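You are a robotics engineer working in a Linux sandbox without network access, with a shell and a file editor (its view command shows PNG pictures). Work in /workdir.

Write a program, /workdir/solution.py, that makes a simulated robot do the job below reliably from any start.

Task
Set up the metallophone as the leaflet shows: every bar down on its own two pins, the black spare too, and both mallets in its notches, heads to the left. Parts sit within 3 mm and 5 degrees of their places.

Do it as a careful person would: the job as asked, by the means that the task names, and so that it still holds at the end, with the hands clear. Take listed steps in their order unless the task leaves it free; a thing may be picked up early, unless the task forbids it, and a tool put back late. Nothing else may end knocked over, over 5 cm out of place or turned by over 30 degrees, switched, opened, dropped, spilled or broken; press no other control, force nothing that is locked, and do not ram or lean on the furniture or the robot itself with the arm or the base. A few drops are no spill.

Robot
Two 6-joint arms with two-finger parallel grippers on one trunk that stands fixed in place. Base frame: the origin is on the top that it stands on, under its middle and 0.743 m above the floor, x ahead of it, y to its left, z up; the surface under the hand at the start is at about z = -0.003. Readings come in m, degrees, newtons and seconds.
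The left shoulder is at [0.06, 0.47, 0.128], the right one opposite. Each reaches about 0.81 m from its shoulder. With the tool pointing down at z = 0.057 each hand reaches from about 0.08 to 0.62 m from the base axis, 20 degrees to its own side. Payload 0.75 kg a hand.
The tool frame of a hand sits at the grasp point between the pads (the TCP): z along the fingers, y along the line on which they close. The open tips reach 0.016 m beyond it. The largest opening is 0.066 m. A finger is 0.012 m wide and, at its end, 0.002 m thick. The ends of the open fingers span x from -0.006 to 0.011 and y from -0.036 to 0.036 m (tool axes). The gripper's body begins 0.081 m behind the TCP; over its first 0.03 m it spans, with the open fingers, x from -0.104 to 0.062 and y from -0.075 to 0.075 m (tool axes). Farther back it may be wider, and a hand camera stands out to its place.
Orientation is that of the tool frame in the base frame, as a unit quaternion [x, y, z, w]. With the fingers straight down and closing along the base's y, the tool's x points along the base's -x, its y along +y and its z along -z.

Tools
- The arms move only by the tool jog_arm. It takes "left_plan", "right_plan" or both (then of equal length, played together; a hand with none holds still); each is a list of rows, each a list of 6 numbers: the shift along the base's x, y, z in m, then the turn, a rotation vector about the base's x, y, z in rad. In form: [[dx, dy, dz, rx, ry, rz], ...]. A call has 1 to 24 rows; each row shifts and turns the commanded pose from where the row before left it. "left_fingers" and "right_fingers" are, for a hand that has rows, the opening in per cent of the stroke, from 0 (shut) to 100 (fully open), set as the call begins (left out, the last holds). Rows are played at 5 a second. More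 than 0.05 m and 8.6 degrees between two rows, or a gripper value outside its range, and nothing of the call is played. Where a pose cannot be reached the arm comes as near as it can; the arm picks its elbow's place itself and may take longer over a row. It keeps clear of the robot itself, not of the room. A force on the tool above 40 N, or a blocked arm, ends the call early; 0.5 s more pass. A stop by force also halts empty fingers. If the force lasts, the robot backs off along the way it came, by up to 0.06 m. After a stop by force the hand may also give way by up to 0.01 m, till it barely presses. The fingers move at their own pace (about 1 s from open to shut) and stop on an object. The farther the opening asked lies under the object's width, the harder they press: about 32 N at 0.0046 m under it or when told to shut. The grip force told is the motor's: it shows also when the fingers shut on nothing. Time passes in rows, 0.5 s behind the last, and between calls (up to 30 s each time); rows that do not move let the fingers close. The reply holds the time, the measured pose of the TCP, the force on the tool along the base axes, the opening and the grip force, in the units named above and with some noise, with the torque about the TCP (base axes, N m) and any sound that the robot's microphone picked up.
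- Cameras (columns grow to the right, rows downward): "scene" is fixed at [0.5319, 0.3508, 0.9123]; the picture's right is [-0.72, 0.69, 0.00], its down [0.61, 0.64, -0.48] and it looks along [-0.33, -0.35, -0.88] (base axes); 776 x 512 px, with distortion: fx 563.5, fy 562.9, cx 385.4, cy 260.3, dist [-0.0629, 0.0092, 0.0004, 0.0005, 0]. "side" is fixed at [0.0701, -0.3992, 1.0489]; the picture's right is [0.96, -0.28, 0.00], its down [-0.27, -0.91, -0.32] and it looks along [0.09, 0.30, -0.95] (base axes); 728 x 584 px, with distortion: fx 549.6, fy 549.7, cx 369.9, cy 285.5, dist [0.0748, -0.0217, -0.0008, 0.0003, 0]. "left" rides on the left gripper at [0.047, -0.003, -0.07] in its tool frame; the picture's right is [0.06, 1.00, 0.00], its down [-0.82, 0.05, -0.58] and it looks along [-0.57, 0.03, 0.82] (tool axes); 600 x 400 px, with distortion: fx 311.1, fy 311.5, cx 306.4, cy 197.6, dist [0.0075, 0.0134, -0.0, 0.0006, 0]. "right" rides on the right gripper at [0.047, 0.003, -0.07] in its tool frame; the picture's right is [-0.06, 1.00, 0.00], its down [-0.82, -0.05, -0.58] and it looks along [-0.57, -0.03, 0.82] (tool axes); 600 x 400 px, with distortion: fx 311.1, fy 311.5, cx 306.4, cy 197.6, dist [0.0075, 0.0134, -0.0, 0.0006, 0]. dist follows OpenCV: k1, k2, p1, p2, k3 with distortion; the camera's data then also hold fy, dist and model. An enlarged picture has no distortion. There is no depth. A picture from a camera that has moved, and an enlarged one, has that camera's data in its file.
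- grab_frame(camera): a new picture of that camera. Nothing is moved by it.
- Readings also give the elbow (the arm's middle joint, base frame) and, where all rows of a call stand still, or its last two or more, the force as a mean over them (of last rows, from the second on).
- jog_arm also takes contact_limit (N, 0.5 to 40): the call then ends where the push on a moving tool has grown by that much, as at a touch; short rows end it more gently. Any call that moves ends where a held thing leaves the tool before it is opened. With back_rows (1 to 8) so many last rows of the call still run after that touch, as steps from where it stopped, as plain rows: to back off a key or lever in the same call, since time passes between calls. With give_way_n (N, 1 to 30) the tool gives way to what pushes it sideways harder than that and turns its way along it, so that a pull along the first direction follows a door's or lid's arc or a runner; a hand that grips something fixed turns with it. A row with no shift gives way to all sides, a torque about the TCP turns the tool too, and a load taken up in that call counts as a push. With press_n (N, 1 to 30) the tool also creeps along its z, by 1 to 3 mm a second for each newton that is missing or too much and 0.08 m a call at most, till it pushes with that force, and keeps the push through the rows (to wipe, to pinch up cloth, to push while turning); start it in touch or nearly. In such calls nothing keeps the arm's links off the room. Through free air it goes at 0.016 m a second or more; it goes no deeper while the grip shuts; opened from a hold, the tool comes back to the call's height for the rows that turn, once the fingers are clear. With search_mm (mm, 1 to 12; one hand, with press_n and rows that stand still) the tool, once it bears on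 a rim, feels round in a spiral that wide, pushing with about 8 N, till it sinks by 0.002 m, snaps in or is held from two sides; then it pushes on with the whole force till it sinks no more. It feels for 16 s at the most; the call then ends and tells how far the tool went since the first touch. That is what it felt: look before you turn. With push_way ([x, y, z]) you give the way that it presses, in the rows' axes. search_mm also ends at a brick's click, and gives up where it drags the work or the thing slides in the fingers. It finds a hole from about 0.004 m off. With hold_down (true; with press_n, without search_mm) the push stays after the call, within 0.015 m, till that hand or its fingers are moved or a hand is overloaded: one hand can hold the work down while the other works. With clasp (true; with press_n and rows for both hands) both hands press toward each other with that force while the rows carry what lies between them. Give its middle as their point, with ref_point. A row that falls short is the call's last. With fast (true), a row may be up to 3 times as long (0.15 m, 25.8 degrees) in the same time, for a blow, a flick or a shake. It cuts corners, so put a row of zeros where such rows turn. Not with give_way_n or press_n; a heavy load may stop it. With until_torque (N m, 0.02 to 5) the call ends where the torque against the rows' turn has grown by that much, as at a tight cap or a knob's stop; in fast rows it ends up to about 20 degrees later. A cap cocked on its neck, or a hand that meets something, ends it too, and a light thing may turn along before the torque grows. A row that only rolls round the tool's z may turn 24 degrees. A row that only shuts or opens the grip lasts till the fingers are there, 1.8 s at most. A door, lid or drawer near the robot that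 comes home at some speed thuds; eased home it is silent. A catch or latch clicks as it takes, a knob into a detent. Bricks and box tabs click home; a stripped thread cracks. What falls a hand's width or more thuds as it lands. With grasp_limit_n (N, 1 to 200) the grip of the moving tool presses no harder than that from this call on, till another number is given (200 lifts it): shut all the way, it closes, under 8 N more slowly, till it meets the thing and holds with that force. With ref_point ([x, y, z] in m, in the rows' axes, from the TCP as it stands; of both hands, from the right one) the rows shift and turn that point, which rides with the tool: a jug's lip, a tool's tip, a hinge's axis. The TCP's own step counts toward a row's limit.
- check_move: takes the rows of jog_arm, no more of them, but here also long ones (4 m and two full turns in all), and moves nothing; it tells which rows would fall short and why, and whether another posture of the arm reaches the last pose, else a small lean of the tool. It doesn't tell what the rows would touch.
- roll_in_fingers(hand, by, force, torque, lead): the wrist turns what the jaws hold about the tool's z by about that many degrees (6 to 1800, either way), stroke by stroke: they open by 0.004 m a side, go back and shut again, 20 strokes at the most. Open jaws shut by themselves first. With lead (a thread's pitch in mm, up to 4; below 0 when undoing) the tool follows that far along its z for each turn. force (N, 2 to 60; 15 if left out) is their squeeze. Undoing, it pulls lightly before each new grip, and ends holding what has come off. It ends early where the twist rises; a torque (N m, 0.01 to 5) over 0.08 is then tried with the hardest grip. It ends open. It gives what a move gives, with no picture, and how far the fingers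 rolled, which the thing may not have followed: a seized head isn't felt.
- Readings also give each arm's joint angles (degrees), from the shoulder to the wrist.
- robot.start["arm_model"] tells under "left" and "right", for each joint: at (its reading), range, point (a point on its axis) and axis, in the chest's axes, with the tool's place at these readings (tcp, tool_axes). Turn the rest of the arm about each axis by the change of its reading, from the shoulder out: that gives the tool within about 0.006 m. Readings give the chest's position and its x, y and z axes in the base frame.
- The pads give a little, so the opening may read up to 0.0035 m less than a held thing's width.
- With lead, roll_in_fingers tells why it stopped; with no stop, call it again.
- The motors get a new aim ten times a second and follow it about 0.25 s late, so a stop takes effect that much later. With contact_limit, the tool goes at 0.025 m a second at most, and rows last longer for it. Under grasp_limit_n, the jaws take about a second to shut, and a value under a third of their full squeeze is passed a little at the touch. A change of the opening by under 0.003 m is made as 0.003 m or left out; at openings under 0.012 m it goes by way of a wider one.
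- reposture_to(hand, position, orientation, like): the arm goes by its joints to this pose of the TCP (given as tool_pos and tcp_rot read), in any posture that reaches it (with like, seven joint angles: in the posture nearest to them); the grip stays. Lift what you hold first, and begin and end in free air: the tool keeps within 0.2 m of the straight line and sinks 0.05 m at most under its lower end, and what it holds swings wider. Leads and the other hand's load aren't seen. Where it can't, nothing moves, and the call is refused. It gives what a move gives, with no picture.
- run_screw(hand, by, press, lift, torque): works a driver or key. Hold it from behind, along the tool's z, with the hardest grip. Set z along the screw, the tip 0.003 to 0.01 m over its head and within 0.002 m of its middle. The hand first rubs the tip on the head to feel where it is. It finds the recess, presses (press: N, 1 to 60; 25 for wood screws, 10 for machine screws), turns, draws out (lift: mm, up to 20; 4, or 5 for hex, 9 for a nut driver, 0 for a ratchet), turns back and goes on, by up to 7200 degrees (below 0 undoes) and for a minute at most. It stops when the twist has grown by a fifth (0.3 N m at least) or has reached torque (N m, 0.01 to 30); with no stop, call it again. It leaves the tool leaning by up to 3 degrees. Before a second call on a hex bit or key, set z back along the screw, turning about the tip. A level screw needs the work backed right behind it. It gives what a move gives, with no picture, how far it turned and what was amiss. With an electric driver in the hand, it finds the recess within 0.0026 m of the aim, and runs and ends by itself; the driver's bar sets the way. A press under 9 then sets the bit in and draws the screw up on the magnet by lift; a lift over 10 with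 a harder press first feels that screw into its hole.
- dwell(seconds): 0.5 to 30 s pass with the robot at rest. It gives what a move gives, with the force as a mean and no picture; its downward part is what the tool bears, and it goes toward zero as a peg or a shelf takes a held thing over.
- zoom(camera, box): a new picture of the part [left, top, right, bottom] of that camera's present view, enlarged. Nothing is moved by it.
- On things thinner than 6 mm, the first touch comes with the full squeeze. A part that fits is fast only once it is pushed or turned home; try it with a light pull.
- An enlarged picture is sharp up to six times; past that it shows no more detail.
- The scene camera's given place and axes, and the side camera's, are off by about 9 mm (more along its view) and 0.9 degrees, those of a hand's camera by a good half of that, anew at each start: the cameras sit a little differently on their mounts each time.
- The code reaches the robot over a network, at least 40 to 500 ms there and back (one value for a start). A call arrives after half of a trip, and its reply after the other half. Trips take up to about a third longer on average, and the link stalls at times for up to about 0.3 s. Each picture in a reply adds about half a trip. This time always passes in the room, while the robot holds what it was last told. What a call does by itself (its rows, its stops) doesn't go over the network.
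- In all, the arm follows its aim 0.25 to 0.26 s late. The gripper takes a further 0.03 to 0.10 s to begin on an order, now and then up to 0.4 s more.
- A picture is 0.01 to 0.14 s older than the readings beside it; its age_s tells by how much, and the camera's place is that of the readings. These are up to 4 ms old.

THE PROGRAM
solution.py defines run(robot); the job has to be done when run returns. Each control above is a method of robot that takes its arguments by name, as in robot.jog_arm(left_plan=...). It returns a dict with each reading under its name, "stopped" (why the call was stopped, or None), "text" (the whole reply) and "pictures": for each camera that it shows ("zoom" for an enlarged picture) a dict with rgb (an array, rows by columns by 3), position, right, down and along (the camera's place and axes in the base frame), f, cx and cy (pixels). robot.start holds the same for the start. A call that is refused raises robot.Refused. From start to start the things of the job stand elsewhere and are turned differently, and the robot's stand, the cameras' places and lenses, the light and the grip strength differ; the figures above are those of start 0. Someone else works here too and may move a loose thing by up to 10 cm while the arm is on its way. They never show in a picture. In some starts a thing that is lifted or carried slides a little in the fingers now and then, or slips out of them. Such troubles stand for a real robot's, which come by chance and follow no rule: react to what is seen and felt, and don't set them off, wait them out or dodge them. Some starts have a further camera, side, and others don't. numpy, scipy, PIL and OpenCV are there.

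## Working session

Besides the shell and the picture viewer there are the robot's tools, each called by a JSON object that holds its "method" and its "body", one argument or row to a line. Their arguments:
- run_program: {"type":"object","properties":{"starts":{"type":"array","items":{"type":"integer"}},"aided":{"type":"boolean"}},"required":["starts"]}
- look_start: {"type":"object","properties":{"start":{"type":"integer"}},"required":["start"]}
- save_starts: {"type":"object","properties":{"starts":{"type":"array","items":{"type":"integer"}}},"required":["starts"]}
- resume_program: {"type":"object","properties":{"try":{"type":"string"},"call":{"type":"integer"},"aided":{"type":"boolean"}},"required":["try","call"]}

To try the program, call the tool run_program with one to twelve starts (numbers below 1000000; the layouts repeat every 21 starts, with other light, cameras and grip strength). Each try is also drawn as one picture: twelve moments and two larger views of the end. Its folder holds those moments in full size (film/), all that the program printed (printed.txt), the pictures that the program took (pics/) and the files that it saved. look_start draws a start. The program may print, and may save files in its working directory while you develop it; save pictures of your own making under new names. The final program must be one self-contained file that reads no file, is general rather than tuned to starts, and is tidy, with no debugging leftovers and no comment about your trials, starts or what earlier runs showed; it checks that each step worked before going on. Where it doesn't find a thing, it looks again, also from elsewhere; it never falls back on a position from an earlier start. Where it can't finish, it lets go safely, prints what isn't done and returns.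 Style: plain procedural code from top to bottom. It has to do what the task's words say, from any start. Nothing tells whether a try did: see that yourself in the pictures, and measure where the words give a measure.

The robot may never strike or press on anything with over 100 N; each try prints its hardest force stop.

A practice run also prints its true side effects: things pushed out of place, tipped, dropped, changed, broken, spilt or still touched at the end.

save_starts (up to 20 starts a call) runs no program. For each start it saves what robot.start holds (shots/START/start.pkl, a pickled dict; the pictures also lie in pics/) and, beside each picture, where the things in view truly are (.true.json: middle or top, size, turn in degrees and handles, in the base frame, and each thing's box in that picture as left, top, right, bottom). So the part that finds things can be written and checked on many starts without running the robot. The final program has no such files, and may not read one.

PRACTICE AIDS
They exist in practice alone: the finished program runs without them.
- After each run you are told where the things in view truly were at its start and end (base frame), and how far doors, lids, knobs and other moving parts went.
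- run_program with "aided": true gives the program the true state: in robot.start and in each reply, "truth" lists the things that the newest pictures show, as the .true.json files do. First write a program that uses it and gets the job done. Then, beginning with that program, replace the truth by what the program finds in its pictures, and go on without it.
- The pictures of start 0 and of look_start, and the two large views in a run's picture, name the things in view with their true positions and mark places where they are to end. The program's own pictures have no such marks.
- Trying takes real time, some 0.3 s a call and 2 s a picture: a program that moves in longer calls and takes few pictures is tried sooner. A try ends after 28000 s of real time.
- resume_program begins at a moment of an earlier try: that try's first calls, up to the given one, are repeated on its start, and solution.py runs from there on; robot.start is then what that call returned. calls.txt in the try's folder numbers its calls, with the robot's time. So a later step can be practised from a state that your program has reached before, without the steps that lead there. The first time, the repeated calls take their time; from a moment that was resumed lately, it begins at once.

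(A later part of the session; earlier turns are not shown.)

```bash
cd /workdir && cat src/a_head.py src/b_model.py; cat tr.sh sm.sh; ./tr.sh 021 67 132 200
```

```text
"""Sets up the metallophone: the spare bar, the bars from long to short, then the two mallets."""
from itertools import product
from types import SimpleNamespace

import cv2
import numpy as np
from scipy.optimize import linear_sum_assignment
from scipy.spatial.transform import Rotation

MM = 0.001
DEG = np.pi / 180
UP = np.array([0.0, 0.0, 1.0])


# ---------------------------------------------------------------- poses

def pose(position=(0, 0, 0), rotation=None):
    T = np.eye(4)
    T[:3, 3] = position
    if rotation is not None:
        T[:3, :3] = rotation
    return T


def turn(vector):
    return Rotation.from_rotvec(vector).as_matrix()


def turn_of(R):
    return Rotation.from_matrix(R[:3, :3]).as_rotvec()


def flat(x, y, z, yaw=0.0):
    return pose((x, y, z), turn(UP * yaw))


def inv(T):
    return pose(-T[:3, :3].T @ T[:3, 3], T[:3, :3].T)


def moved(T, points):
    return np.asarray(points) @ T[:3, :3].T + T[:3, 3]


def shifted(T, shift):
    return pose(T[:3, 3] + shift, T[:3, :3])


def yaw_of(T):
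    return np.arctan2(T[1, 0], T[0, 0])


def wrap(angle):
    return (angle + np.pi) % (2 * np.pi) - np.pi


def unit(v):
    return v / (norm(v)[..., None] + 1e-12)


def dot(a, b):
    return np.einsum('...i,...i->...', a, b)


def norm(v):
    return np.sqrt(dot(v, v))


def twist(d):
    """The pose change for six numbers: a shift and a rotation vector."""
    return pose(d[:3], turn(d[3:]))


def twist_of(T):
    return np.r_[T[:3, 3], turn_of(T)]


def carry(T):
    """The matrix that takes a twist given in the axes of T to the axes that T is given in."""
    A = np.zeros((6, 6))
    A[:3, :3] = A[3:, 3:] = T[:3, :3]
    A[:3, 3:] = np.cross(T[:3, 3], T[:3, :3].T).T
    return A


def doubt(shift, tilt, about=None):
    """Covariance of a pose: shifts in mm and turns in degrees, along and about the axes of a pose."""
    sigma = np.r_[np.ones(3) * shift * MM, np.ones(3) * tilt * DEG]
    A = np.eye(6) if about is None else carry(about)
    return A @ np.diag(sigma ** 2) @ A.T


# ---------------------------------------------------------------- shapes of the things (sizes in mm)

COLOURS = {'red': (175, 35, 38), 'orange': (215, 105, 35), 'yellow': (205, 165, 35), 'green': (45, 125, 50),
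           'teal': (35, 135, 135), 'blue': (35, 65, 150), 'purple': (95, 45, 135), 'black': (38, 38, 38),
           'wood': (165, 120, 75), 'felt': (95, 35, 36), 'pin': (24, 24, 24), 'table': (195, 185, 160),
           'shade': (105, 80, 55), 'ball': (30, 70, 150), 'stick': (205, 160, 105)}
GLOSSY = ['red', 'orange', 'yellow', 'green', 'teal', 'blue', 'purple', 'black', 'ball']
SCALE = list(zip(GLOSSY, 'CDEFGAB'))
PITCH, LONGEST, SHORTER, BAR_LINE = 27.0, 172.0, 6.5, 27.0
BAR_WIDTH, BAR_THICK, HOLE, NODE = 20.0, 5.0, 3.0, 0.276
BOARD, FELT, PIN_HEIGHT = 10.0, 42.7, 15.0
SPARE_SEAT, SPARE_LENGTH = (112.0, 104.0, 22.6), 114.0
NOTCH_BLOCKS, NOTCH_LINE, NOTCH_APART, NOTCH_FLOOR, NOTCH_TOP = (-75.0, 85.0), -88.4, 15.7, 24.0, 31.3
HEAD, STICK, STICK_END, HEAD_SEAT = 10.9, 3.5, 233.0, -110.0
FINGER = np.array([(13.5, 14.4, -13.4), (7.4, 1.9, 16.1), (7.4, 0.2, 16.1), (-2.3, 0.05, 15.8), (-15.8, 3.8, -21.4)]) * MM


def solid(kind, centre, half, colour, trust=1.0, slant=0.0, taper=1.0):
    """A box, an upright rod, a lying stick, a ball or a hole; trust is the weight of its edges in a fit."""
    A = np.diag(np.asarray(half, float) * MM)
    A[1, 0] = slant * A[0, 0]
    if kind == 'stick':
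        kind, A = 'rod', A[:, [2, 0, 1]]
    return SimpleNamespace(kind=kind, c=np.asarray(centre, float) * MM, A=A, colour=colour, trust=trust, taper=taper)


def block(x, y, half_x, half_y, foot, top, colour, trust, slant=0.0):
    return solid('box', (x, y, (foot + top) / 2), (half_x, half_y, (top - foot) / 2), colour, trust, slant)


def placed(shape, T, trust=1.0):
    return [SimpleNamespace(**{**vars(s), 'c': moved(T, s.c), 'A': T[:3, :3] @ s.A, 'trust': s.trust * trust}) for s in shape]


def distance_to(shape, points):
    """How far points are from the nearest solid of a shape; below 0 inside one."""
    best = np.full(points.shape[:-1], 1.0)
    for s in shape:
        if s.kind != 'hole':
            B = np.linalg.inv(s.A)
            beyond = (np.abs((points - s.c) @ B.T) - 1) / norm(B)
            best = np.minimum(best, norm(beyond.clip(0)) + beyond.max(-1).clip(None, 0))
    return best


def bar_shape(colour, length):
    """A bar about its middle: x across it, y along it and toward the top of its letter."""
    half = np.array((BAR_WIDTH, length, BAR_THICK)) / 2
    holes = [solid('hole', (0, side * NODE * length, half[2]), (HOLE, HOLE, 2 * half[2]), colour, 2.5) for side in (-1, 1)]
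    return [solid('box', (0, 0, 0), half, colour)] + holes


def mallet_shape():
    """A mallet about the middle of its head, the stick along y."""
    return [solid('ball', (0, 0, 0), (HEAD, HEAD, HEAD), 'ball', 2.0),
            solid('stick', (0, (STICK_END + HEAD) / 2, 0), (STICK, (STICK_END - HEAD) / 2, STICK), 'stick', 0.5)]


def pin_shape(x, y, foot):
    return [solid('rod', (x, y, foot + 5.75), (1.8, 1.8, 5.75), 'pin'),
            solid('rod', (x, y, foot + PIN_HEIGHT - 1.75), (1.8, 1.8, 1.75), 'pin', taper=0.45)]


def frame_shape():
    """The frame over the middle of its foot: x from the long bars to the short ones, y away from the player."""
    parts = [block(0, 0, 189.7, 117.7, 0, BOARD, 'wood', 0.4)]
    for side in (-1, 1):
        y, slant = BAR_LINE + side * NODE * (LONGEST - 6 * SHORTER), -side * NODE * SHORTER / PITCH
        parts += [block(0, y, 180, 6, BOARD, FELT - 2.7, 'wood', 0, slant),
                  block(0, y, 180, 4.85, FELT - 2.7, FELT, 'felt', 1, slant),
                  block(side * 176, BAR_LINE, 5, 36.7 - side * 11.7, BOARD, 38, 'wood', 0)]
        for x in PITCH * np.arange(-6, 7):
            parts += pin_shape(x, y + slant * x, FELT)
        x, y, top = np.add(SPARE_SEAT, (side * NODE * SPARE_LENGTH, 0, 0))
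        parts += [block(x, y, 5.7, 9.7, BOARD, top, 'felt', 0.7)] + pin_shape(x, y, top)
    for x in NOTCH_BLOCKS:
        parts.append(block(x, NOTCH_LINE, 4.85, 28.25, BOARD, NOTCH_FLOOR, 'wood', 0.5))
        for y, half in ((0, 11.25), (-24.2, 4.05), (24.2, 4.05)):
            parts.append(block(x, NOTCH_LINE + y, 4.85, half, NOTCH_FLOOR, NOTCH_TOP, 'wood', 0.5))
    return parts


def finger_outline(width):
    """The edges by which the hand's camera sees the two fingers, in the tool's axes."""
    parts = []
    for side in (-1, 1):
        points = (FINGER + (0, width / 2, 0)) * (1, side, 1)
        for a, b, out in zip(points, points[1:], ((1, 0, 1), (1, 0, 1), (0, -side, 0), (0, -side, 0))):
            A = np.array([out, np.cross(out, b - a), (b - a) / 2]).T
            parts.append(SimpleNamespace(kind='line', c=(a + b) / 2, A=A, colour='pin', trust=1.0, taper=1.0))
    return parts


def on_axis(*places):
    return np.array([(0, y, 0) for y in places]) * MM


def make_part(name, seat, **facts):
    """A part lies along its y. Its keys are the points that must meet the seat, which takes it from the height entry."""
    return SimpleNamespace(name=name, seat=seat, T=None, score=0.0, rest=None, ruled_out=[], missed=[], **facts)


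def make_bar(name, colour, letter, length, seat, yaw):
    return make_part(name, flat(*np.add(seat, (0, 0, BAR_THICK / 2)) * MM, yaw), is_bar=True, colour=colour, letter=letter,
                     length=length * MM, width=BAR_WIDTH * MM, thick=BAR_THICK * MM, belly=BAR_THICK / 2 * MM,
                     shape=bar_shape(colour, length),
                     ends=on_axis(-length / 2, length / 2), keys=on_axis(-NODE * length, NODE * length), entry=PIN_HEIGHT * MM)


def make_mallet(name, side):
    seat = flat(*np.array((HEAD_SEAT, NOTCH_LINE + side * NOTCH_APART, NOTCH_FLOOR + STICK)) * MM, -np.pi / 2)
    return make_part(name, seat, is_bar=False, width=2 * STICK * MM, thick=2 * STICK * MM, belly=HEAD * MM, shape=mallet_shape(),
                     ends=on_axis(-HEAD, STICK_END), keys=on_axis(*np.subtract(NOTCH_BLOCKS, HEAD_SEAT)),
                     entry=(NOTCH_TOP - NOTCH_FLOOR) * MM)


def leaflet_steps():
    """The parts in the leaflet's order, each with its seat in the frame's axes."""
    parts = [make_bar('spare black bar', 'black', 'F#', SPARE_LENGTH, SPARE_SEAT, -np.pi / 2)]
    for k in range(13):
        colour, letter = SCALE[k % 7]
        name = ('long ' if k < 7 else 'short ') + colour + ' bar'
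        parts.append(make_bar(name, colour, letter, LONGEST - k * SHORTER, ((k - 6) * PITCH, BAR_LINE, FELT + 0.3), 0.0))
    return parts + [make_mallet('first mallet', 1), make_mallet('second mallet', -1)]
#!/bin/bash
# tr.sh run from to
awk -v a=$2 -v b=$3 '$1>=a && $1<=b' /workdir/runs/$1*/trace.txt | grep -v "grip \[" | sed 's/  */ /g' | cut -c1-${4:-150}
#!/bin/bash
# one line per go
grep -E "========|SETBACK|SEATED|  plan | review|locate_frame|search|put_back|slip_in" /workdir/runs/$1*/trace.txt | sed 's/  */ /g' | awk '{ if ($3=="advance") {printf "\n%s %s %s:", $1,$5,$6} else if ($3=="plan") {printf " %s%s%s", toupper(substr($4,1,1)), ($8==1?"+":"-"), ($NF=="RELAY"?">":"")} else if ($3=="SETBACK") {printf " [%s", $1; for(i=5;i<=NF&&i<=16;i++) printf " %s",$i; printf "]"} else if ($NF=="SEATED") printf " OK"; else if ($3=="slip_in") printf " in%s", substr($4,1,1); else printf " %s",$3 }'; echo
 67 142.8 fit#41 frame sup 0.96 n 249 off 0.5 [-0.5 -0.1 -0. ] [ 0.3 -0.1 -0.1] 
 67 142.8 misfit 0.78 [-0.3 0.4]
 67 142.8 fit#42 red sup 1.00 n 158 off 0.5 [-0.5 0. -0.1] [-0.1 -0.1 0.1] 1.0 1.0 1.0
 67 142.8 off_colour 0.35
 67 142.8 misfit 0.53 [ 0. -0.2]
 67 142.8 at [252.7 251.4 45.4] yaw -86.1 tilt -0.1 SEATED
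 67 142.8 advance ======== long orange bar
 67 142.8 plan left cost 2.8 way 1 place 18 open 40 lean 0 seat
 67 142.8 inspect
 68 148.8 travel l [297. 438.7 104. ] left [1.5 1.1 1.1] [ 0.2 -0.3 -0.2] w 65.7
 69 148.8 misfit 302.37 [-11.5 -11.5]
 69 148.8 spot h 34 s-blue:0.46 s-teal:0.39 l-orange:0.38 s-orange:0.36 l-teal:0.36 s-yellow:0.34
 69 148.8 fit#43 orange sup 0.89 n 89 off 3.7 [ 4.6 -4.2 -18.6] [-4.5 -0.2 -0.8] 1.0 0.6
 69 148.8 off_colour 0.14
 69 148.8 spot h 43 s-teal:0.39 l-teal:0.33 s-orange:0.33
 69 148.8 fit#44 orange sup 0.37 n 61 off 5.0 [21.5 5.6 -5.5] [35.2 -0.6 8.8] 0.4 0.5 0.2
 69 148.8 spot h 25 s-blue:0.57 s-orange:0.52 l-orange:0.43 s-teal:0.39 l-teal:0.39 s-yellow:0.35
 69 148.8 fit#45 orange sup 0.67 n 143 off 2.6 [ 2.5 4.7 -6.2] [-0.4 0. -2.3] 0.8 0.2 0.7
 69 148.8 spot h 3 s-teal:0.59 l-orange:0.45 s-orange:0.46 l-teal:0.42 l-yellow:0.37
 69 148.8 fit#46 orange sup 0.68 n 143 off 3.5 [-2.4 8.7 15.3] [-0.5 0.8 2.3] 0.8 0.2 0.6
 69 148.8 spot h 34 s-blue:0.46 s-teal:0.39 l-orange:0.38 s-orange:0.36 l-teal:0.36 s-yellow:0.34
 69 148.8 fit#47 orange sup 0.89 n 89 off 3.7 [ 4.6 -4.2 -18.6] [-4.5 -0.2 -0.8] 1.0 0.6
 69 148.8 off_colour 0.14
 69 148.8 spot h 52 s-orange:0.39 s-teal:0.39
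 69 148.8 misfit 247.19 [-26.6 -33.7]
 69 148.8 at [343.7 425.3 15.4] yaw 2.8 tilt -4.5 
 69 148.8 plan left cost 2.1 way 1 place 18 open 40 lean 0 seat
 69 148.8 take
 71 160.8 travel l [342.9 441.6 104.1] left [ 0.4 -0.5 -3.1] [-0. -0.5 0.3] w 65.7
 72 164.4 down l [342.9 441.6 44.6] left [0.9 0.4 0.6] [-0.1 -0.5 -0.1] w 39.7
 73 164.4 fit#48 orange sup 0.43 n 91 off 2.7 [ 0.2 -4.3 0.8] [ 2.5 -0.3 1.2] 0.5 0.0 0.5
 73 164.4 fit#49 orange sup 0.44 n 93 off 1.2 [ 0.3 -4.1 0.5] [ 3.8 -0.3 1.2] 0.5 0.0 0.5
 73 164.4 tip [ 0.9 16.8 14.9] False
 73 164.4 SETBACK the long orange bar is not seen under the hand
 73 164.4 advance ======== long orange bar
 73 164.4 plan left cost 1.6 way 1 place 18 open 40 lean 0 seat
 73 164.4 inspect
 74 167.1 go l [343.7 442. 104.1] left [-0.7 -1.3 2.5] [-0.3 -0.1 -0.3] w 39.7
 75 168.9 travel l [342.3 453.6 104.1] left [-0.1 1.8 -1.3] [ 0.2 0.5 -0. ] w 65.7
 76 168.9 misfit 247.19 [-26.6 -33.7]
 76 168.9 spot h 15 s-orange:0.54 s-blue:0.50 s-teal:0.42 l-blue:0.40 s-yellow:0.39 l-yellow:0.38 l-teal:0.33
 76 168.9 spot h 24 s-orange:0.53 s-teal:0.43 s-yellow:0.37 l-yellow:0.36 l-teal:0.32 l-orange:0.31
 76 168.9 fit#50 orange sup 0.73 n 66 off 3.2 [ 7.2 -4.5 -9.2] [ 1. 7.1 -0.1] 0.9 0.0
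 76 168.9 fit#51 orange sup 0.42 n 61 off 3.4 [ -0.7 4.3 -12.2] [29.7 -0.4 -0.4] 0.4 0.4 0.3
 76 168.9 spot h 6 s-orange:0.55 s-blue:0.52 s-teal:0.43 l-yellow:0.39 s-yellow:0.39 l-teal:0.33 l-orange:0.32
 76 168.9 fit#52 orange sup 0.82 n 75 off 3.8 [-4. -0.9 9.2] [-0.3 -0.5 4.7] 0.9 0.6
 76 168.9 off_colour 0.14
 76 168.9 spot h 3 s-orange:0.59 l-teal:0.41 s-teal:0.40 l-yellow:0.40 s-yellow:0.39 l-orange:0.32
 76 168.9 fit#53 orange sup 0.78 n 70 off 5.1 [-5.6 -1.7 8. ] [-4.8 -0.5 6.4] 0.9 0.6
 76 168.9 off_colour 0.13
 76 168.9 spot h 34 s-orange:0.49 s-teal:0.42 l-teal:0.38 s-yellow:0.37 l-yellow:0.31
 76 168.9 spot h 52 l-orange:0.53 s-yellow:0.41 l-yellow:0.34 s-teal:0.34 l-teal:0.31
 76 168.9 fit#54 orange sup 0.96 n 68 off 1.1 [-4.9 1.3 -1.3] [ 0.9 -2.3 0.2] 0.9 1.0
 76 168.9 off_colour 0.05
 76 168.9 misfit 103.84 [4.5 5.9]
 76 168.9 at [256.9 264.7 50.7] yaw 91.6 tilt 0.9 
 76 168.9 plan left cost 7.9 way 1 place 18 open 40 lean 0 seat
 76 168.9 take
 77 176.7 travel l [241.5 264.2 112.4] left [-3.7 5.3 -2. ] [ 0.2 -0.1 -0. ] w 65.7
 78 180.3 down l [241.5 264.2 81.4] left [ 0. -2.4 1.2] [-0.4 -0.5 0.2] w 39.7
 79 180.3 fit#55 orange sup 0.45 n 78 off 2.9 [-0.3 -1.5 -5.9] [-0.2 0.2 2.2] 0.5 0.6 0.3
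 79 180.3 fit#56 orange sup 0.80 n 135 off 3.4 [-13.3 4.9 -5.1] [-3. -0.5 2.3] 0.8 0.3 0.9
 79 180.3 tip [-2.3 18.1 15.6] False
 79 180.3 SETBACK the long orange bar is not seen under the hand
 79 180.3 advance ======== long orange bar
 79 180.3 plan left cost 7.7 way 1 place 18 open 40 lean 0 seat
 79 180.3 inspect
 80 182.9 go l [241.7 262.1 104. ] left [-1.3 0.4 0.9] [0. 0.1 0.1] w 39.7
 81 184.8 travel l [229.6 263.9 112.6] left [1.1 0.6 0. ] [ 0.2 -0.3 -0.1] w 65.7
 82 184.8 fit#57 frame sup 0.96 n 204 off 0.3 [0.1 0.5 0.1] [ 0.2 -0.1 0.1] 
 82 184.8 misfit 103.84 [4.5 5.9]
 82 184.8 spot h 51 
 82 184.8 spot h 60 l-yellow:0.40 s-yellow:0.37
 82 184.8 fit#58 orange sup 0.00 n 0 off 0.0 [0. 0. 0.] [0. 0. 0.] 
 82 184.8 spot h 42 
 82 184.8 spot h 3 s-orange:0.53 l-yellow:0.43 s-yellow:0.36
 82 184.8 spot h 34 l-purple:0.45
 82 184.8 spot h 52 
 82 184.8 SETBACK the long orange bar is not where it was seen
 82 184.8 advance ======== long orange bar
 82 184.8 search
 83 189.2 travel l [310.1 470. 220. ] left [-0.7 0.1 0.6] [ 0.3 -0.6 0.2] w 65.7
 84 189.2 spot h 3 s-blue:0.93 l-green:0.92 l-purple:0.90 s-green:0.89 l-blue:0.85 l-teal:0.77 s-red:0.77 s-teal:0.72 s-orange:0.59 l-orange:0.56 l-yellow:0.50
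 84 189.2 spot h 18 s-blue:0.92 s-green:0.90 l-purple:0.90 l-green:0.89 l-blue:0.83 s-teal:0.73 l-teal:0.72 s-red:0.71 s-yellow:0.57 l-orange:0.55
 84 189.2 spot h 34 s-blue:0.85 l-purple:0.84 l-green:0.84 s-green:0.83 l-blue:0.73 s-teal:0.67 s-orange:0.66 l-teal:0.62 s-yellow:0.59 l-orange:0.48 l-yellow:0.42
 84 189.2 spot h 52 s-blue:0.77 s-green:0.74 l-purple:0.73 l-green:0.72 s-orange:0.64 l-blue:0.64 s-teal:0.60 s-yellow:0.60 l-teal:0.51 l-orange:0.41
 85 189.2 spot h 3 s-blue:0.89 l-green:0.87 l-blue:0.86 s-green:0.83 s-teal:0.77 l-teal:0.67 s-yellow:0.60 l-orange:0.56 s-orange:0.55 l-yellow:0.47
 85 189.2 spot h 18 s-blue:0.85 l-green:0.81 s-green:0.78 l-blue:0.76 s-teal:0.74 l-teal:0.63 s-yellow:0.57 l-orange:0.54 s-orange:0.52 l-yellow:0.44
 85 189.2 spot h 34 s-blue:0.78 l-green:0.72 s-green:0.69 l-blue:0.68 s-teal:0.66 l-teal:0.63 s-yellow:0.58 l-orange:0.54 s-orange:0.53 l-yellow:0.45
 85 189.2 spot h 52 l-orange:0.76 s-blue:0.72 s-green:0.61 l-green:0.61 s-teal:0.60 l-blue:0.59 s-yellow:0.57 l-teal:0.54 l-yellow:0.52 s-orange:0.54
 85 189.2 plan left cost 3.3 way -1 place -18 open 28 lean 0 seat
 85 189.2 inspect
 87 207.1 travel l [265.4 282.7 113.5] left [-0.2 2.6 -0.7] [-0.1 0.1 -0.2] w 65.7
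 88 207.1 misfit 117.93 [6.5 6.5]
 88 207.1 spot h 52 l-yellow:0.38
 88 207.1 spot h 61 s-yellow:0.33
 88 207.1 fit#59 orange sup 0.72 n 111 off 2.6 [ -9.8 -11.7 -12.6] [ 2.6 -0.6 -2.3] 0.9 0.1 0.2
 88 207.1 spot h 43 s-yellow:0.40 l-yellow:0.36
 88 207.1 spot h 3 s-orange:0.46 s-yellow:0.42 l-yellow:0.41 s-teal:0.38 l-teal:0.32
 88 207.1 spot h 34 s-yellow:0.41 s-teal:0.36 l-yellow:0.31
 88 207.1 spot h 52 l-yellow:0.38
 88 207.1 SETBACK the long orange bar is not where it was seen
 88 207.1 advance ======== long orange bar
 88 207.1 search
 90 217.4 travel l [310.1 470. 220. ] left [-2.4 -0.7 2.8] [ 0.1 -0.9 -0.6] w 65.7
 91 217.4 spot h 3 s-blue:0.94 l-green:0.92 l-purple:0.90 s-green:0.87 l-blue:0.84 l-teal:0.79 s-red:0.70 s-teal:0.68 s-yellow:0.59 l-orange:0.57 l-yellow:0.43
 91 217.4 spot h 18 l-green:0.89 l-purple:0.89 s-blue:0.89 s-green:0.85 l-blue:0.82 l-teal:0.74 s-red:0.72 s-teal:0.70 l-yellow:0.50 l-orange:0.55
 91 217.4 spot h 34 s-blue:0.84 l-purple:0.84 l-green:0.81 s-green:0.81 l-blue:0.72 s-red:0.69 s-teal:0.67 l-teal:0.63 s-yellow:0.58 l-orange:0.49 l-yellow:0.41
 91 217.4 spot h 52 s-blue:0.78 l-purple:0.73 l-green:0.72 s-green:0.72 s-yellow:0.67 s-orange:0.66 l-blue:0.66 s-teal:0.60 l-teal:0.52 l-orange:0.41
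 92 217.4 spot h 3 l-blue:0.89 l-green:0.85 s-blue:0.84 s-green:0.81 s-teal:0.77 l-teal:0.68 s-orange:0.57 s-yellow:0.57 l-orange:0.55 l-yellow:0.48 s-red:0.31
 92 217.4 spot h 18 s-blue:0.86 l-green:0.83 l-blue:0.78 s-green:0.77 s-teal:0.72 l-teal:0.67 s-orange:0.56 s-yellow:0.56 l-orange:0.51 l-yellow:0.48
 92 217.4 spot h 34 s-blue:0.81 l-green:0.71 s-green:0.69 l-blue:0.68 s-teal:0.65 l-teal:0.60 s-yellow:0.58 s-orange:0.55 l-orange:0.51 l-yellow:0.47
 92 217.4 spot h 52 l-orange:0.79 s-blue:0.73 l-green:0.67 l-blue:0.60 s-teal:0.59 s-green:0.58 l-teal:0.55 s-yellow:0.57 s-orange:0.54 l-yellow:0.51
 93 228.9 travel l [228.6 328.6 250. ] left [-3. 2. 2.8] [-0.8 -1. 0.2] w 65.7
 94 228.9 spot h 3 s-orange:0.63 l-orange:0.55 s-yellow:0.49 l-yellow:0.53 l-purple:0.44 s-red:0.40
 94 228.9 spot h 18 l-orange:0.56 l-yellow:0.53 s-yellow:0.44 l-purple:0.41
 94 228.9 spot h 34 s-yellow:0.52 l-orange:0.48 l-yellow:0.49 l-purple:0.41 s-teal:0.32
 94 228.9 spot h 52 l-yellow:0.53 s-yellow:0.43 l-purple:0.40
 95 234.6 travel l [ 98.3 253.3 250. ] left [0.3 0.3 0.6] [0.1 0.1 0.1] w 65.7
 96 234.6 spot h 3 s-green:0.86 l-green:0.83 l-blue:0.79 s-blue:0.79 s-red:0.64 s-yellow:0.58
 96 234.6 spot h 18 s-green:0.89 l-blue:0.88 s-blue:0.88 l-green:0.87 s-orange:0.81 l-yellow:0.46 s-yellow:0.53
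 96 234.6 spot h 34 s-green:0.93 l-green:0.93 l-blue:0.90 s-blue:0.84 s-orange:0.78 s-yellow:0.52 l-yellow:0.44
 96 234.6 spot h 52 s-green:0.74 l-green:0.70 s-orange:0.70 s-blue:0.66 l-blue:0.62 s-yellow:0.55 l-yellow:0.45
 97 242.7 travel l [279.3 489.2 250. ] left [-1.9 -0.5 1.2] [ 0.4 -0.7 -0.9] w 65.7
 98 242.7 spot h 3 l-purple:0.79 s-yellow:0.53 l-yellow:0.70 s-orange:0.48 l-orange:0.37
 98 242.7 spot h 18 l-purple:0.99 s-orange:0.83 l-yellow:0.81 l-orange:0.35
 98 242.7 spot h 34 s-yellow:0.83 l-purple:0.74 l-yellow:0.57 s-orange:0.35 l-orange:0.34
 98 242.7 spot h 52 s-yellow:0.58 l-yellow:0.49 s-orange:0.42 l-orange:0.31
 99 248.1 travel l [404.1 229.1 250. ] left [-0.4 -0. -1.1] [ 0. -0.3 1. ] w 65.7
 100 248.1 spot h 3 s-yellow:0.52 s-orange:0.42 s-teal:0.36 l-orange:0.31
 100 248.1 spot h 18 s-yellow:0.51 s-orange:0.39 l-orange:0.34 s-blue:0.32
 100 248.1 spot h 34 s-yellow:0.47 s-orange:0.33
 100 248.1 spot h 52 s-yellow:0.40 s-orange:0.34 l-yellow:0.32
 101 253.2 travel l [257.3 99.2 250. ] left [ 0.4 -0.1 0.4] [-0.3 -0.3 -0.2] w 65.7
 102 253.2 spot h 3 s-green:0.84 l-blue:0.78 l-green:0.76 s-red:0.65 l-yellow:0.41
 102 253.2 spot h 18 s-green:0.98 l-green:0.93 l-blue:0.92 s-orange:0.73 l-yellow:0.40 l-orange:0.38
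 102 253.2 spot h 34 s-green:0.92 l-green:0.87 l-blue:0.86 s-orange:0.78 l-orange:0.39 s-yellow:0.43
 102 253.2 spot h 52 s-green:0.63 l-green:0.62 l-blue:0.59 s-orange:0.57 l-orange:0.40 s-yellow:0.45 l-yellow:0.41
 103 259.1 travel l [310.1 470. 220. ] left [0.7 0.4 4. ] [ 0. -0.7 0.2] w 65.7
 104 263.3 travel r [257.3 -99.2 250. ] left [ 1.3 -1. -0.8] [-0.6 0.3 -0.7] w 66.0
 105 263.3 spot h 3 s-yellow:0.68 s-orange:0.54 l-purple:0.49 s-teal:0.48 l-teal:0.45 l-orange:0.42 l-yellow:0.42 s-green:0.41
 105 263.3 spot h 18 l-yellow:0.79 s-orange:0.63 l-purple:0.53 s-teal:0.45 l-orange:0.43 l-teal:0.40 s-red:0.37 s-green:0.33
 105 263.3 spot h 34 s-orange:0.54 l-yellow:0.53 l-purple:0.51 s-teal:0.46 l-orange:0.43 l-teal:0.36 s-green:0.30
 105 263.3 spot h 52 l-purple:0.34 s-yellow:0.51 l-yellow:0.49 s-orange:0.47 l-orange:0.42 s-teal:0.34 l-teal:0.33
 106 269.0 travel r [ 310.1 -470. 220. ] left [-0. 1.3 2.6] [ 0.5 -0.9 0.3] w 66.0
 107 271.6 travel l [480.1 470. 250. ] left [-0.7 2.3 -0.5] [-0.1 0. 0.2] w 65.7
 108 271.6 spot h 3 l-purple:0.80 l-yellow:0.35
 108 271.6 spot h 18 l-purple:1.00 l-yellow:0.35
 108 271.6 spot h 34 l-purple:0.75 l-yellow:0.39
 108 271.6 spot h 52 
 109 274.9 travel l [310.1 470. 220. ] left [ 0.8 -0.5 1.4] [-0. -0.5 -0.1] w 65.7
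 110 277.6 !! stopped in row 11 (right hand): the arm was blocked (upper arm on something outside); the commanded pose is now the measured one []
 110 277.6 SETBACK the right arm was stopped: stopped in row 11 (right hand): the arm was blocked (upper arm on something outside); the commanded pose is now the measured one
 110 277.6 advance ======== long orange bar
 110 277.6 search
 111 280.0 travel r [ 310.1 -470. 220. ] left [ 0.8 0. -1.8] [-0.1 0.1 0.1] w 66.0
 112 280.0 spot h 3 l-green:0.93 s-blue:0.92 l-purple:0.90 s-green:0.90 l-blue:0.84 l-teal:0.80 s-red:0.71 s-teal:0.70 l-orange:0.57 l-yellow:0.55
 112 280.0 spot h 18 s-blue:0.92 l-green:0.90 l-purple:0.89 s-green:0.86 l-blue:0.76 s-red:0.75 l-teal:0.73 s-teal:0.72 l-orange:0.57 l-yellow:0.50
 112 280.0 spot h 34 s-blue:0.84 l-purple:0.83 s-green:0.82 l-green:0.82 l-blue:0.72 s-orange:0.68 s-teal:0.66 l-teal:0.62 s-yellow:0.57 l-orange:0.50 l-yellow:0.41
 112 280.0 spot h 52 s-blue:0.74 l-purple:0.74 s-green:0.74 s-orange:0.72 l-green:0.72 l-blue:0.63 s-yellow:0.61 s-teal:0.59 l-teal:0.51 l-orange:0.42
 113 280.0 spot h 3 s-blue:0.86 l-blue:0.85 l-green:0.84 s-green:0.81 s-teal:0.79 l-teal:0.67 s-yellow:0.61 l-orange:0.55 s-orange:0.54 l-yellow:0.49
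 113 280.0 spot h 18 s-blue:0.82 l-green:0.81 l-blue:0.80 s-green:0.77 s-teal:0.72 l-teal:0.63 s-yellow:0.55 s-orange:0.54 l-orange:0.50 l-yellow:0.50
 113 280.0 spot h 34 s-blue:0.81 l-green:0.73 l-blue:0.70 s-green:0.68 s-teal:0.65 l-teal:0.62 s-yellow:0.57 s-orange:0.53 l-orange:0.52 l-yellow:0.46
 113 280.0 spot h 52 l-orange:0.76 s-blue:0.74 l-green:0.67 s-teal:0.60 s-green:0.60 l-blue:0.59 s-yellow:0.58 l-teal:0.54 s-orange:0.51 l-yellow:0.45
 114 291.5 travel r [ 228.6 -328.6 250. ] left [-2.7 -0.2 2.2] [ 0.4 -0.3 -0.1] w 66.0
 115 291.5 spot h 3 s-green:1.00 s-blue:0.99 l-green:0.96 l-blue:0.95 s-red:0.84 l-orange:0.58 s-orange:0.48 s-yellow:0.42 l-yellow:0.40
 115 291.5 spot h 18 s-blue:0.99 s-green:0.90 l-blue:0.89 l-green:0.86 s-red:0.71 l-orange:0.58 s-yellow:0.45 s-orange:0.43
 115 291.5 spot h 34 s-blue:0.79 s-green:0.65 s-orange:0.65 l-blue:0.64 l-green:0.62 l-orange:0.53 s-yellow:0.42
 115 291.5 spot h 52 s-blue:0.57 s-yellow:0.53 l-purple:0.40 s-green:0.50 l-blue:0.49 s-orange:0.45 l-green:0.42 l-yellow:0.40 l-orange:0.40
 116 295.6 !! stopped in row 4 (right hand): the arm was blocked (upper arm on something outside); the commanded pose is now the measured one []
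 116 295.6 SETBACK the right arm was stopped: stopped in row 4 (right hand): the arm was blocked (upper arm on something outside); the commanded pose is now the measured one
 116 295.6 advance ======== long orange bar
 116 295.6 search
 117 297.9 travel r [ 310.1 -470. 220. ] left [-2. -0.8 -7.5] [-0.5 1.1 0.9] w 66.0
 118 297.9 spot h 3 s-blue:0.94 l-green:0.93 s-green:0.91 l-purple:0.89 l-blue:0.84 s-red:0.83 l-teal:0.78 s-teal:0.71 l-yellow:0.54 l-orange:0.56
 118 297.9 spot h 18 l-green:0.93 s-blue:0.91 l-purple:0.89 s-green:0.86 l-blue:0.77 s-red:0.72 l-teal:0.72 s-teal:0.69 s-yellow:0.59 l-orange:0.55
 118 297.9 spot h 34 l-purple:0.86 s-blue:0.86 l-green:0.83 s-green:0.80 l-blue:0.75 s-red:0.67 s-teal:0.67 l-teal:0.61 s-yellow:0.59 s-orange:0.52 l-orange:0.49 l-yellow:0.46
 118 297.9 spot h 52 s-blue:0.78 s-orange:0.75 l-purple:0.73 s-green:0.71 l-green:0.70 l-blue:0.62 s-yellow:0.61 s-teal:0.58 l-teal:0.51 l-orange:0.42
 119 297.9 spot h 3 s-blue:0.89 l-blue:0.89 s-green:0.83 l-green:0.82 s-teal:0.78 l-teal:0.65 s-yellow:0.56 l-orange:0.55 l-yellow:0.48 s-red:0.45
 119 297.9 spot h 18 s-blue:0.85 l-green:0.83 l-blue:0.79 s-green:0.78 s-teal:0.72 l-teal:0.63 s-yellow:0.56 s-orange:0.55 l-orange:0.52 l-yellow:0.49
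 119 297.9 spot h 34 s-blue:0.77 l-green:0.74 s-green:0.69 l-blue:0.69 s-teal:0.67 l-teal:0.60 s-yellow:0.59 s-orange:0.55 l-orange:0.52 l-yellow:0.45
 119 297.9 spot h 52 l-orange:0.76 s-blue:0.72 l-green:0.66 s-green:0.61 s-teal:0.60 l-blue:0.60 s-yellow:0.58 s-orange:0.58 l-teal:0.52 l-yellow:0.50
 120 309.1 !! stopped in row 11 (right hand): the arm was blocked (upper arm on something outside); the commanded pose is now the measured one []
 120 309.1 SETBACK the right arm was stopped: stopped in row 11 (right hand): the arm was blocked (upper arm on something outside); the commanded pose is now the measured one
 120 309.1 advance ======== long orange bar
 120 309.1 search
 121 311.5 travel r [ 310.1 -470. 220. ] left [ 0.7 0.4 -1.8] [-0.4 0.2 0. ] w 66.0
 122 311.5 spot h 3 s-blue:0.93 l-green:0.93 l-purple:0.89 s-green:0.87 l-blue:0.85 s-red:0.81 l-teal:0.78 s-teal:0.72 l-yellow:0.52 s-orange:0.55 l-orange:0.37
 122 311.5 spot h 18 l-green:0.91 l-purple:0.91 s-blue:0.90 s-green:0.84 l-blue:0.82 l-teal:0.75 s-red:0.73 s-teal:0.70 s-yellow:0.59 l-orange:0.55
 122 311.5 spot h 34 s-blue:0.86 l-purple:0.86 l-green:0.80 s-green:0.80 l-blue:0.71 s-teal:0.63 s-orange:0.63 s-yellow:0.62 l-teal:0.61 l-orange:0.49 l-yellow:0.37
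 122 311.5 spot h 52 s-blue:0.77 l-purple:0.76 s-green:0.71 l-green:0.69 s-orange:0.68 s-yellow:0.66 l-blue:0.66 s-teal:0.59 l-teal:0.51 l-orange:0.42
 123 311.5 spot h 3 s-blue:0.89 l-green:0.88 l-blue:0.86 s-green:0.83 s-teal:0.79 l-teal:0.67 s-yellow:0.61 s-orange:0.60 l-orange:0.49
 123 311.5 spot h 18 s-blue:0.88 l-green:0.81 l-blue:0.80 s-green:0.78 s-teal:0.73 l-teal:0.65 s-yellow:0.56 s-orange:0.56 l-orange:0.52 l-yellow:0.41
 123 311.5 spot h 34 s-blue:0.80 s-green:0.70 l-blue:0.70 l-green:0.70 s-teal:0.66 l-teal:0.62 s-yellow:0.57 s-orange:0.55 l-orange:0.50 l-yellow:0.39
 123 311.5 spot h 52 l-orange:0.79 s-blue:0.72 l-green:0.65 s-green:0.61 s-teal:0.60 l-blue:0.58 l-teal:0.55 s-yellow:0.57 s-orange:0.54 l-yellow:0.52
 124 323.2 travel r [ 228.6 -328.6 250. ] left [-0.7 -2.8 3.7] [ 0.5 -0.4 0.6] w 66.0
 125 323.2 spot h 3 s-blue:1.00 s-green:0.99 l-green:0.96 l-blue:0.96 s-red:0.86 l-orange:0.56 s-yellow:0.44
 125 323.2 spot h 18 s-blue:0.99 l-blue:0.90 s-green:0.90 l-green:0.86 s-red:0.77 l-orange:0.58 s-yellow:0.46 s-orange:0.43
 125 323.2 spot h 34 s-blue:0.79 s-orange:0.67 l-blue:0.64 s-green:0.64 l-green:0.63 l-orange:0.54 s-yellow:0.43 l-yellow:0.37
 125 323.2 spot h 52 s-blue:0.59 l-blue:0.50 s-green:0.50 l-purple:0.40 s-red:0.42 s-yellow:0.44 s-orange:0.44 l-orange:0.42 l-green:0.42 l-yellow:0.39
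 126 327.2 !! stopped in row 3 (right hand): the arm was blocked (upper arm on something outside); the commanded pose is now the measured one []
 126 327.2 SETBACK the right arm was stopped: stopped in row 3 (right hand): the arm was blocked (upper arm on something outside); the commanded pose is now the measured one
 126 327.2 advance ======== long orange bar
 126 327.2 search
 127 329.6 travel r [ 310.1 -470. 220. ] left [-2.8 -1.2 -5.5] [-0.1 1.3 0. ] w 66.0
 128 329.6 spot h 3 l-green:0.93 s-blue:0.93 l-purple:0.91 s-green:0.88 l-blue:0.83 l-teal:0.78 s-teal:0.71 s-red:0.70 l-yellow:0.54 s-orange:0.58 l-orange:0.55
 128 329.6 spot h 18 s-blue:0.92 l-purple:0.91 l-green:0.89 s-green:0.88 l-blue:0.80 s-red:0.80 l-teal:0.74 s-teal:0.66 s-yellow:0.57 l-orange:0.55 l-yellow:0.42
 128 329.6 spot h 34 s-blue:0.86 l-purple:0.85 l-green:0.82 s-green:0.80 l-blue:0.72 s-red:0.65 s-teal:0.66 l-teal:0.64 s-yellow:0.57 s-orange:0.53 l-orange:0.49 l-yellow:0.40
 128 329.6 spot h 52 s-blue:0.76 l-purple:0.75 l-green:0.71 s-green:0.71 s-orange:0.69 l-blue:0.66 s-yellow:0.62 s-teal:0.60 l-teal:0.51 l-yellow:0.42 l-orange:0.41
 129 329.6 spot h 3 s-blue:0.88 l-blue:0.86 l-green:0.84 s-green:0.80 s-teal:0.77 l-teal:0.67 s-yellow:0.60 l-orange:0.55 l-yellow:0.47 s-red:0.40
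 129 329.6 spot h 18 s-blue:0.84 l-blue:0.83 l-green:0.77 s-green:0.76 s-teal:0.70 l-teal:0.65 s-yellow:0.55 l-orange:0.48 s-red:0.40
 129 329.6 spot h 34 s-blue:0.84 l-blue:0.71 s-green:0.70 l-green:0.69 s-teal:0.65 l-teal:0.61 s-yellow:0.57 l-orange:0.51 s-orange:0.51 l-yellow:0.46
 129 329.6 spot h 52 l-orange:0.77 s-blue:0.75 l-green:0.64 s-green:0.62 l-blue:0.60 s-teal:0.59 s-yellow:0.59 l-teal:0.55 l-yellow:0.51 s-orange:0.52
 130 341.5 travel r [ 228.6 -328.6 250. ] left [-1.3 -0.1 3. ] [0.3 0. 0.2] w 66.0
 131 341.5 spot h 3 s-green:1.00 s-blue:1.00 l-blue:0.96 l-green:0.96 s-red:0.88 l-orange:0.57 s-yellow:0.44 s-orange:0.42
 131 341.5 spot h 18 s-blue:0.99 s-green:0.89 l-blue:0.88 l-green:0.88 s-red:0.75 l-orange:0.58 s-yellow:0.45 s-orange:0.44 l-yellow:0.37
 131 341.5 spot h 34 s-blue:0.79 s-green:0.66 s-orange:0.65 l-blue:0.64 l-green:0.60 l-orange:0.52 s-yellow:0.42 l-yellow:0.37
 131 341.5 spot h 52 s-blue:0.59 l-blue:0.48 s-green:0.50 l-green:0.47 l-orange:0.47 s-orange:0.44 s-yellow:0.41 l-yellow:0.40
 132 345.3 !! stopped in row 3 (right hand): the arm was blocked (upper arm on something outside); the commanded pose is now the measured one []
 132 345.3 SETBACK the right arm was stopped: stopped in row 3 (right hand): the arm was blocked (upper arm on something outside); the commanded pose is now the measured one
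```

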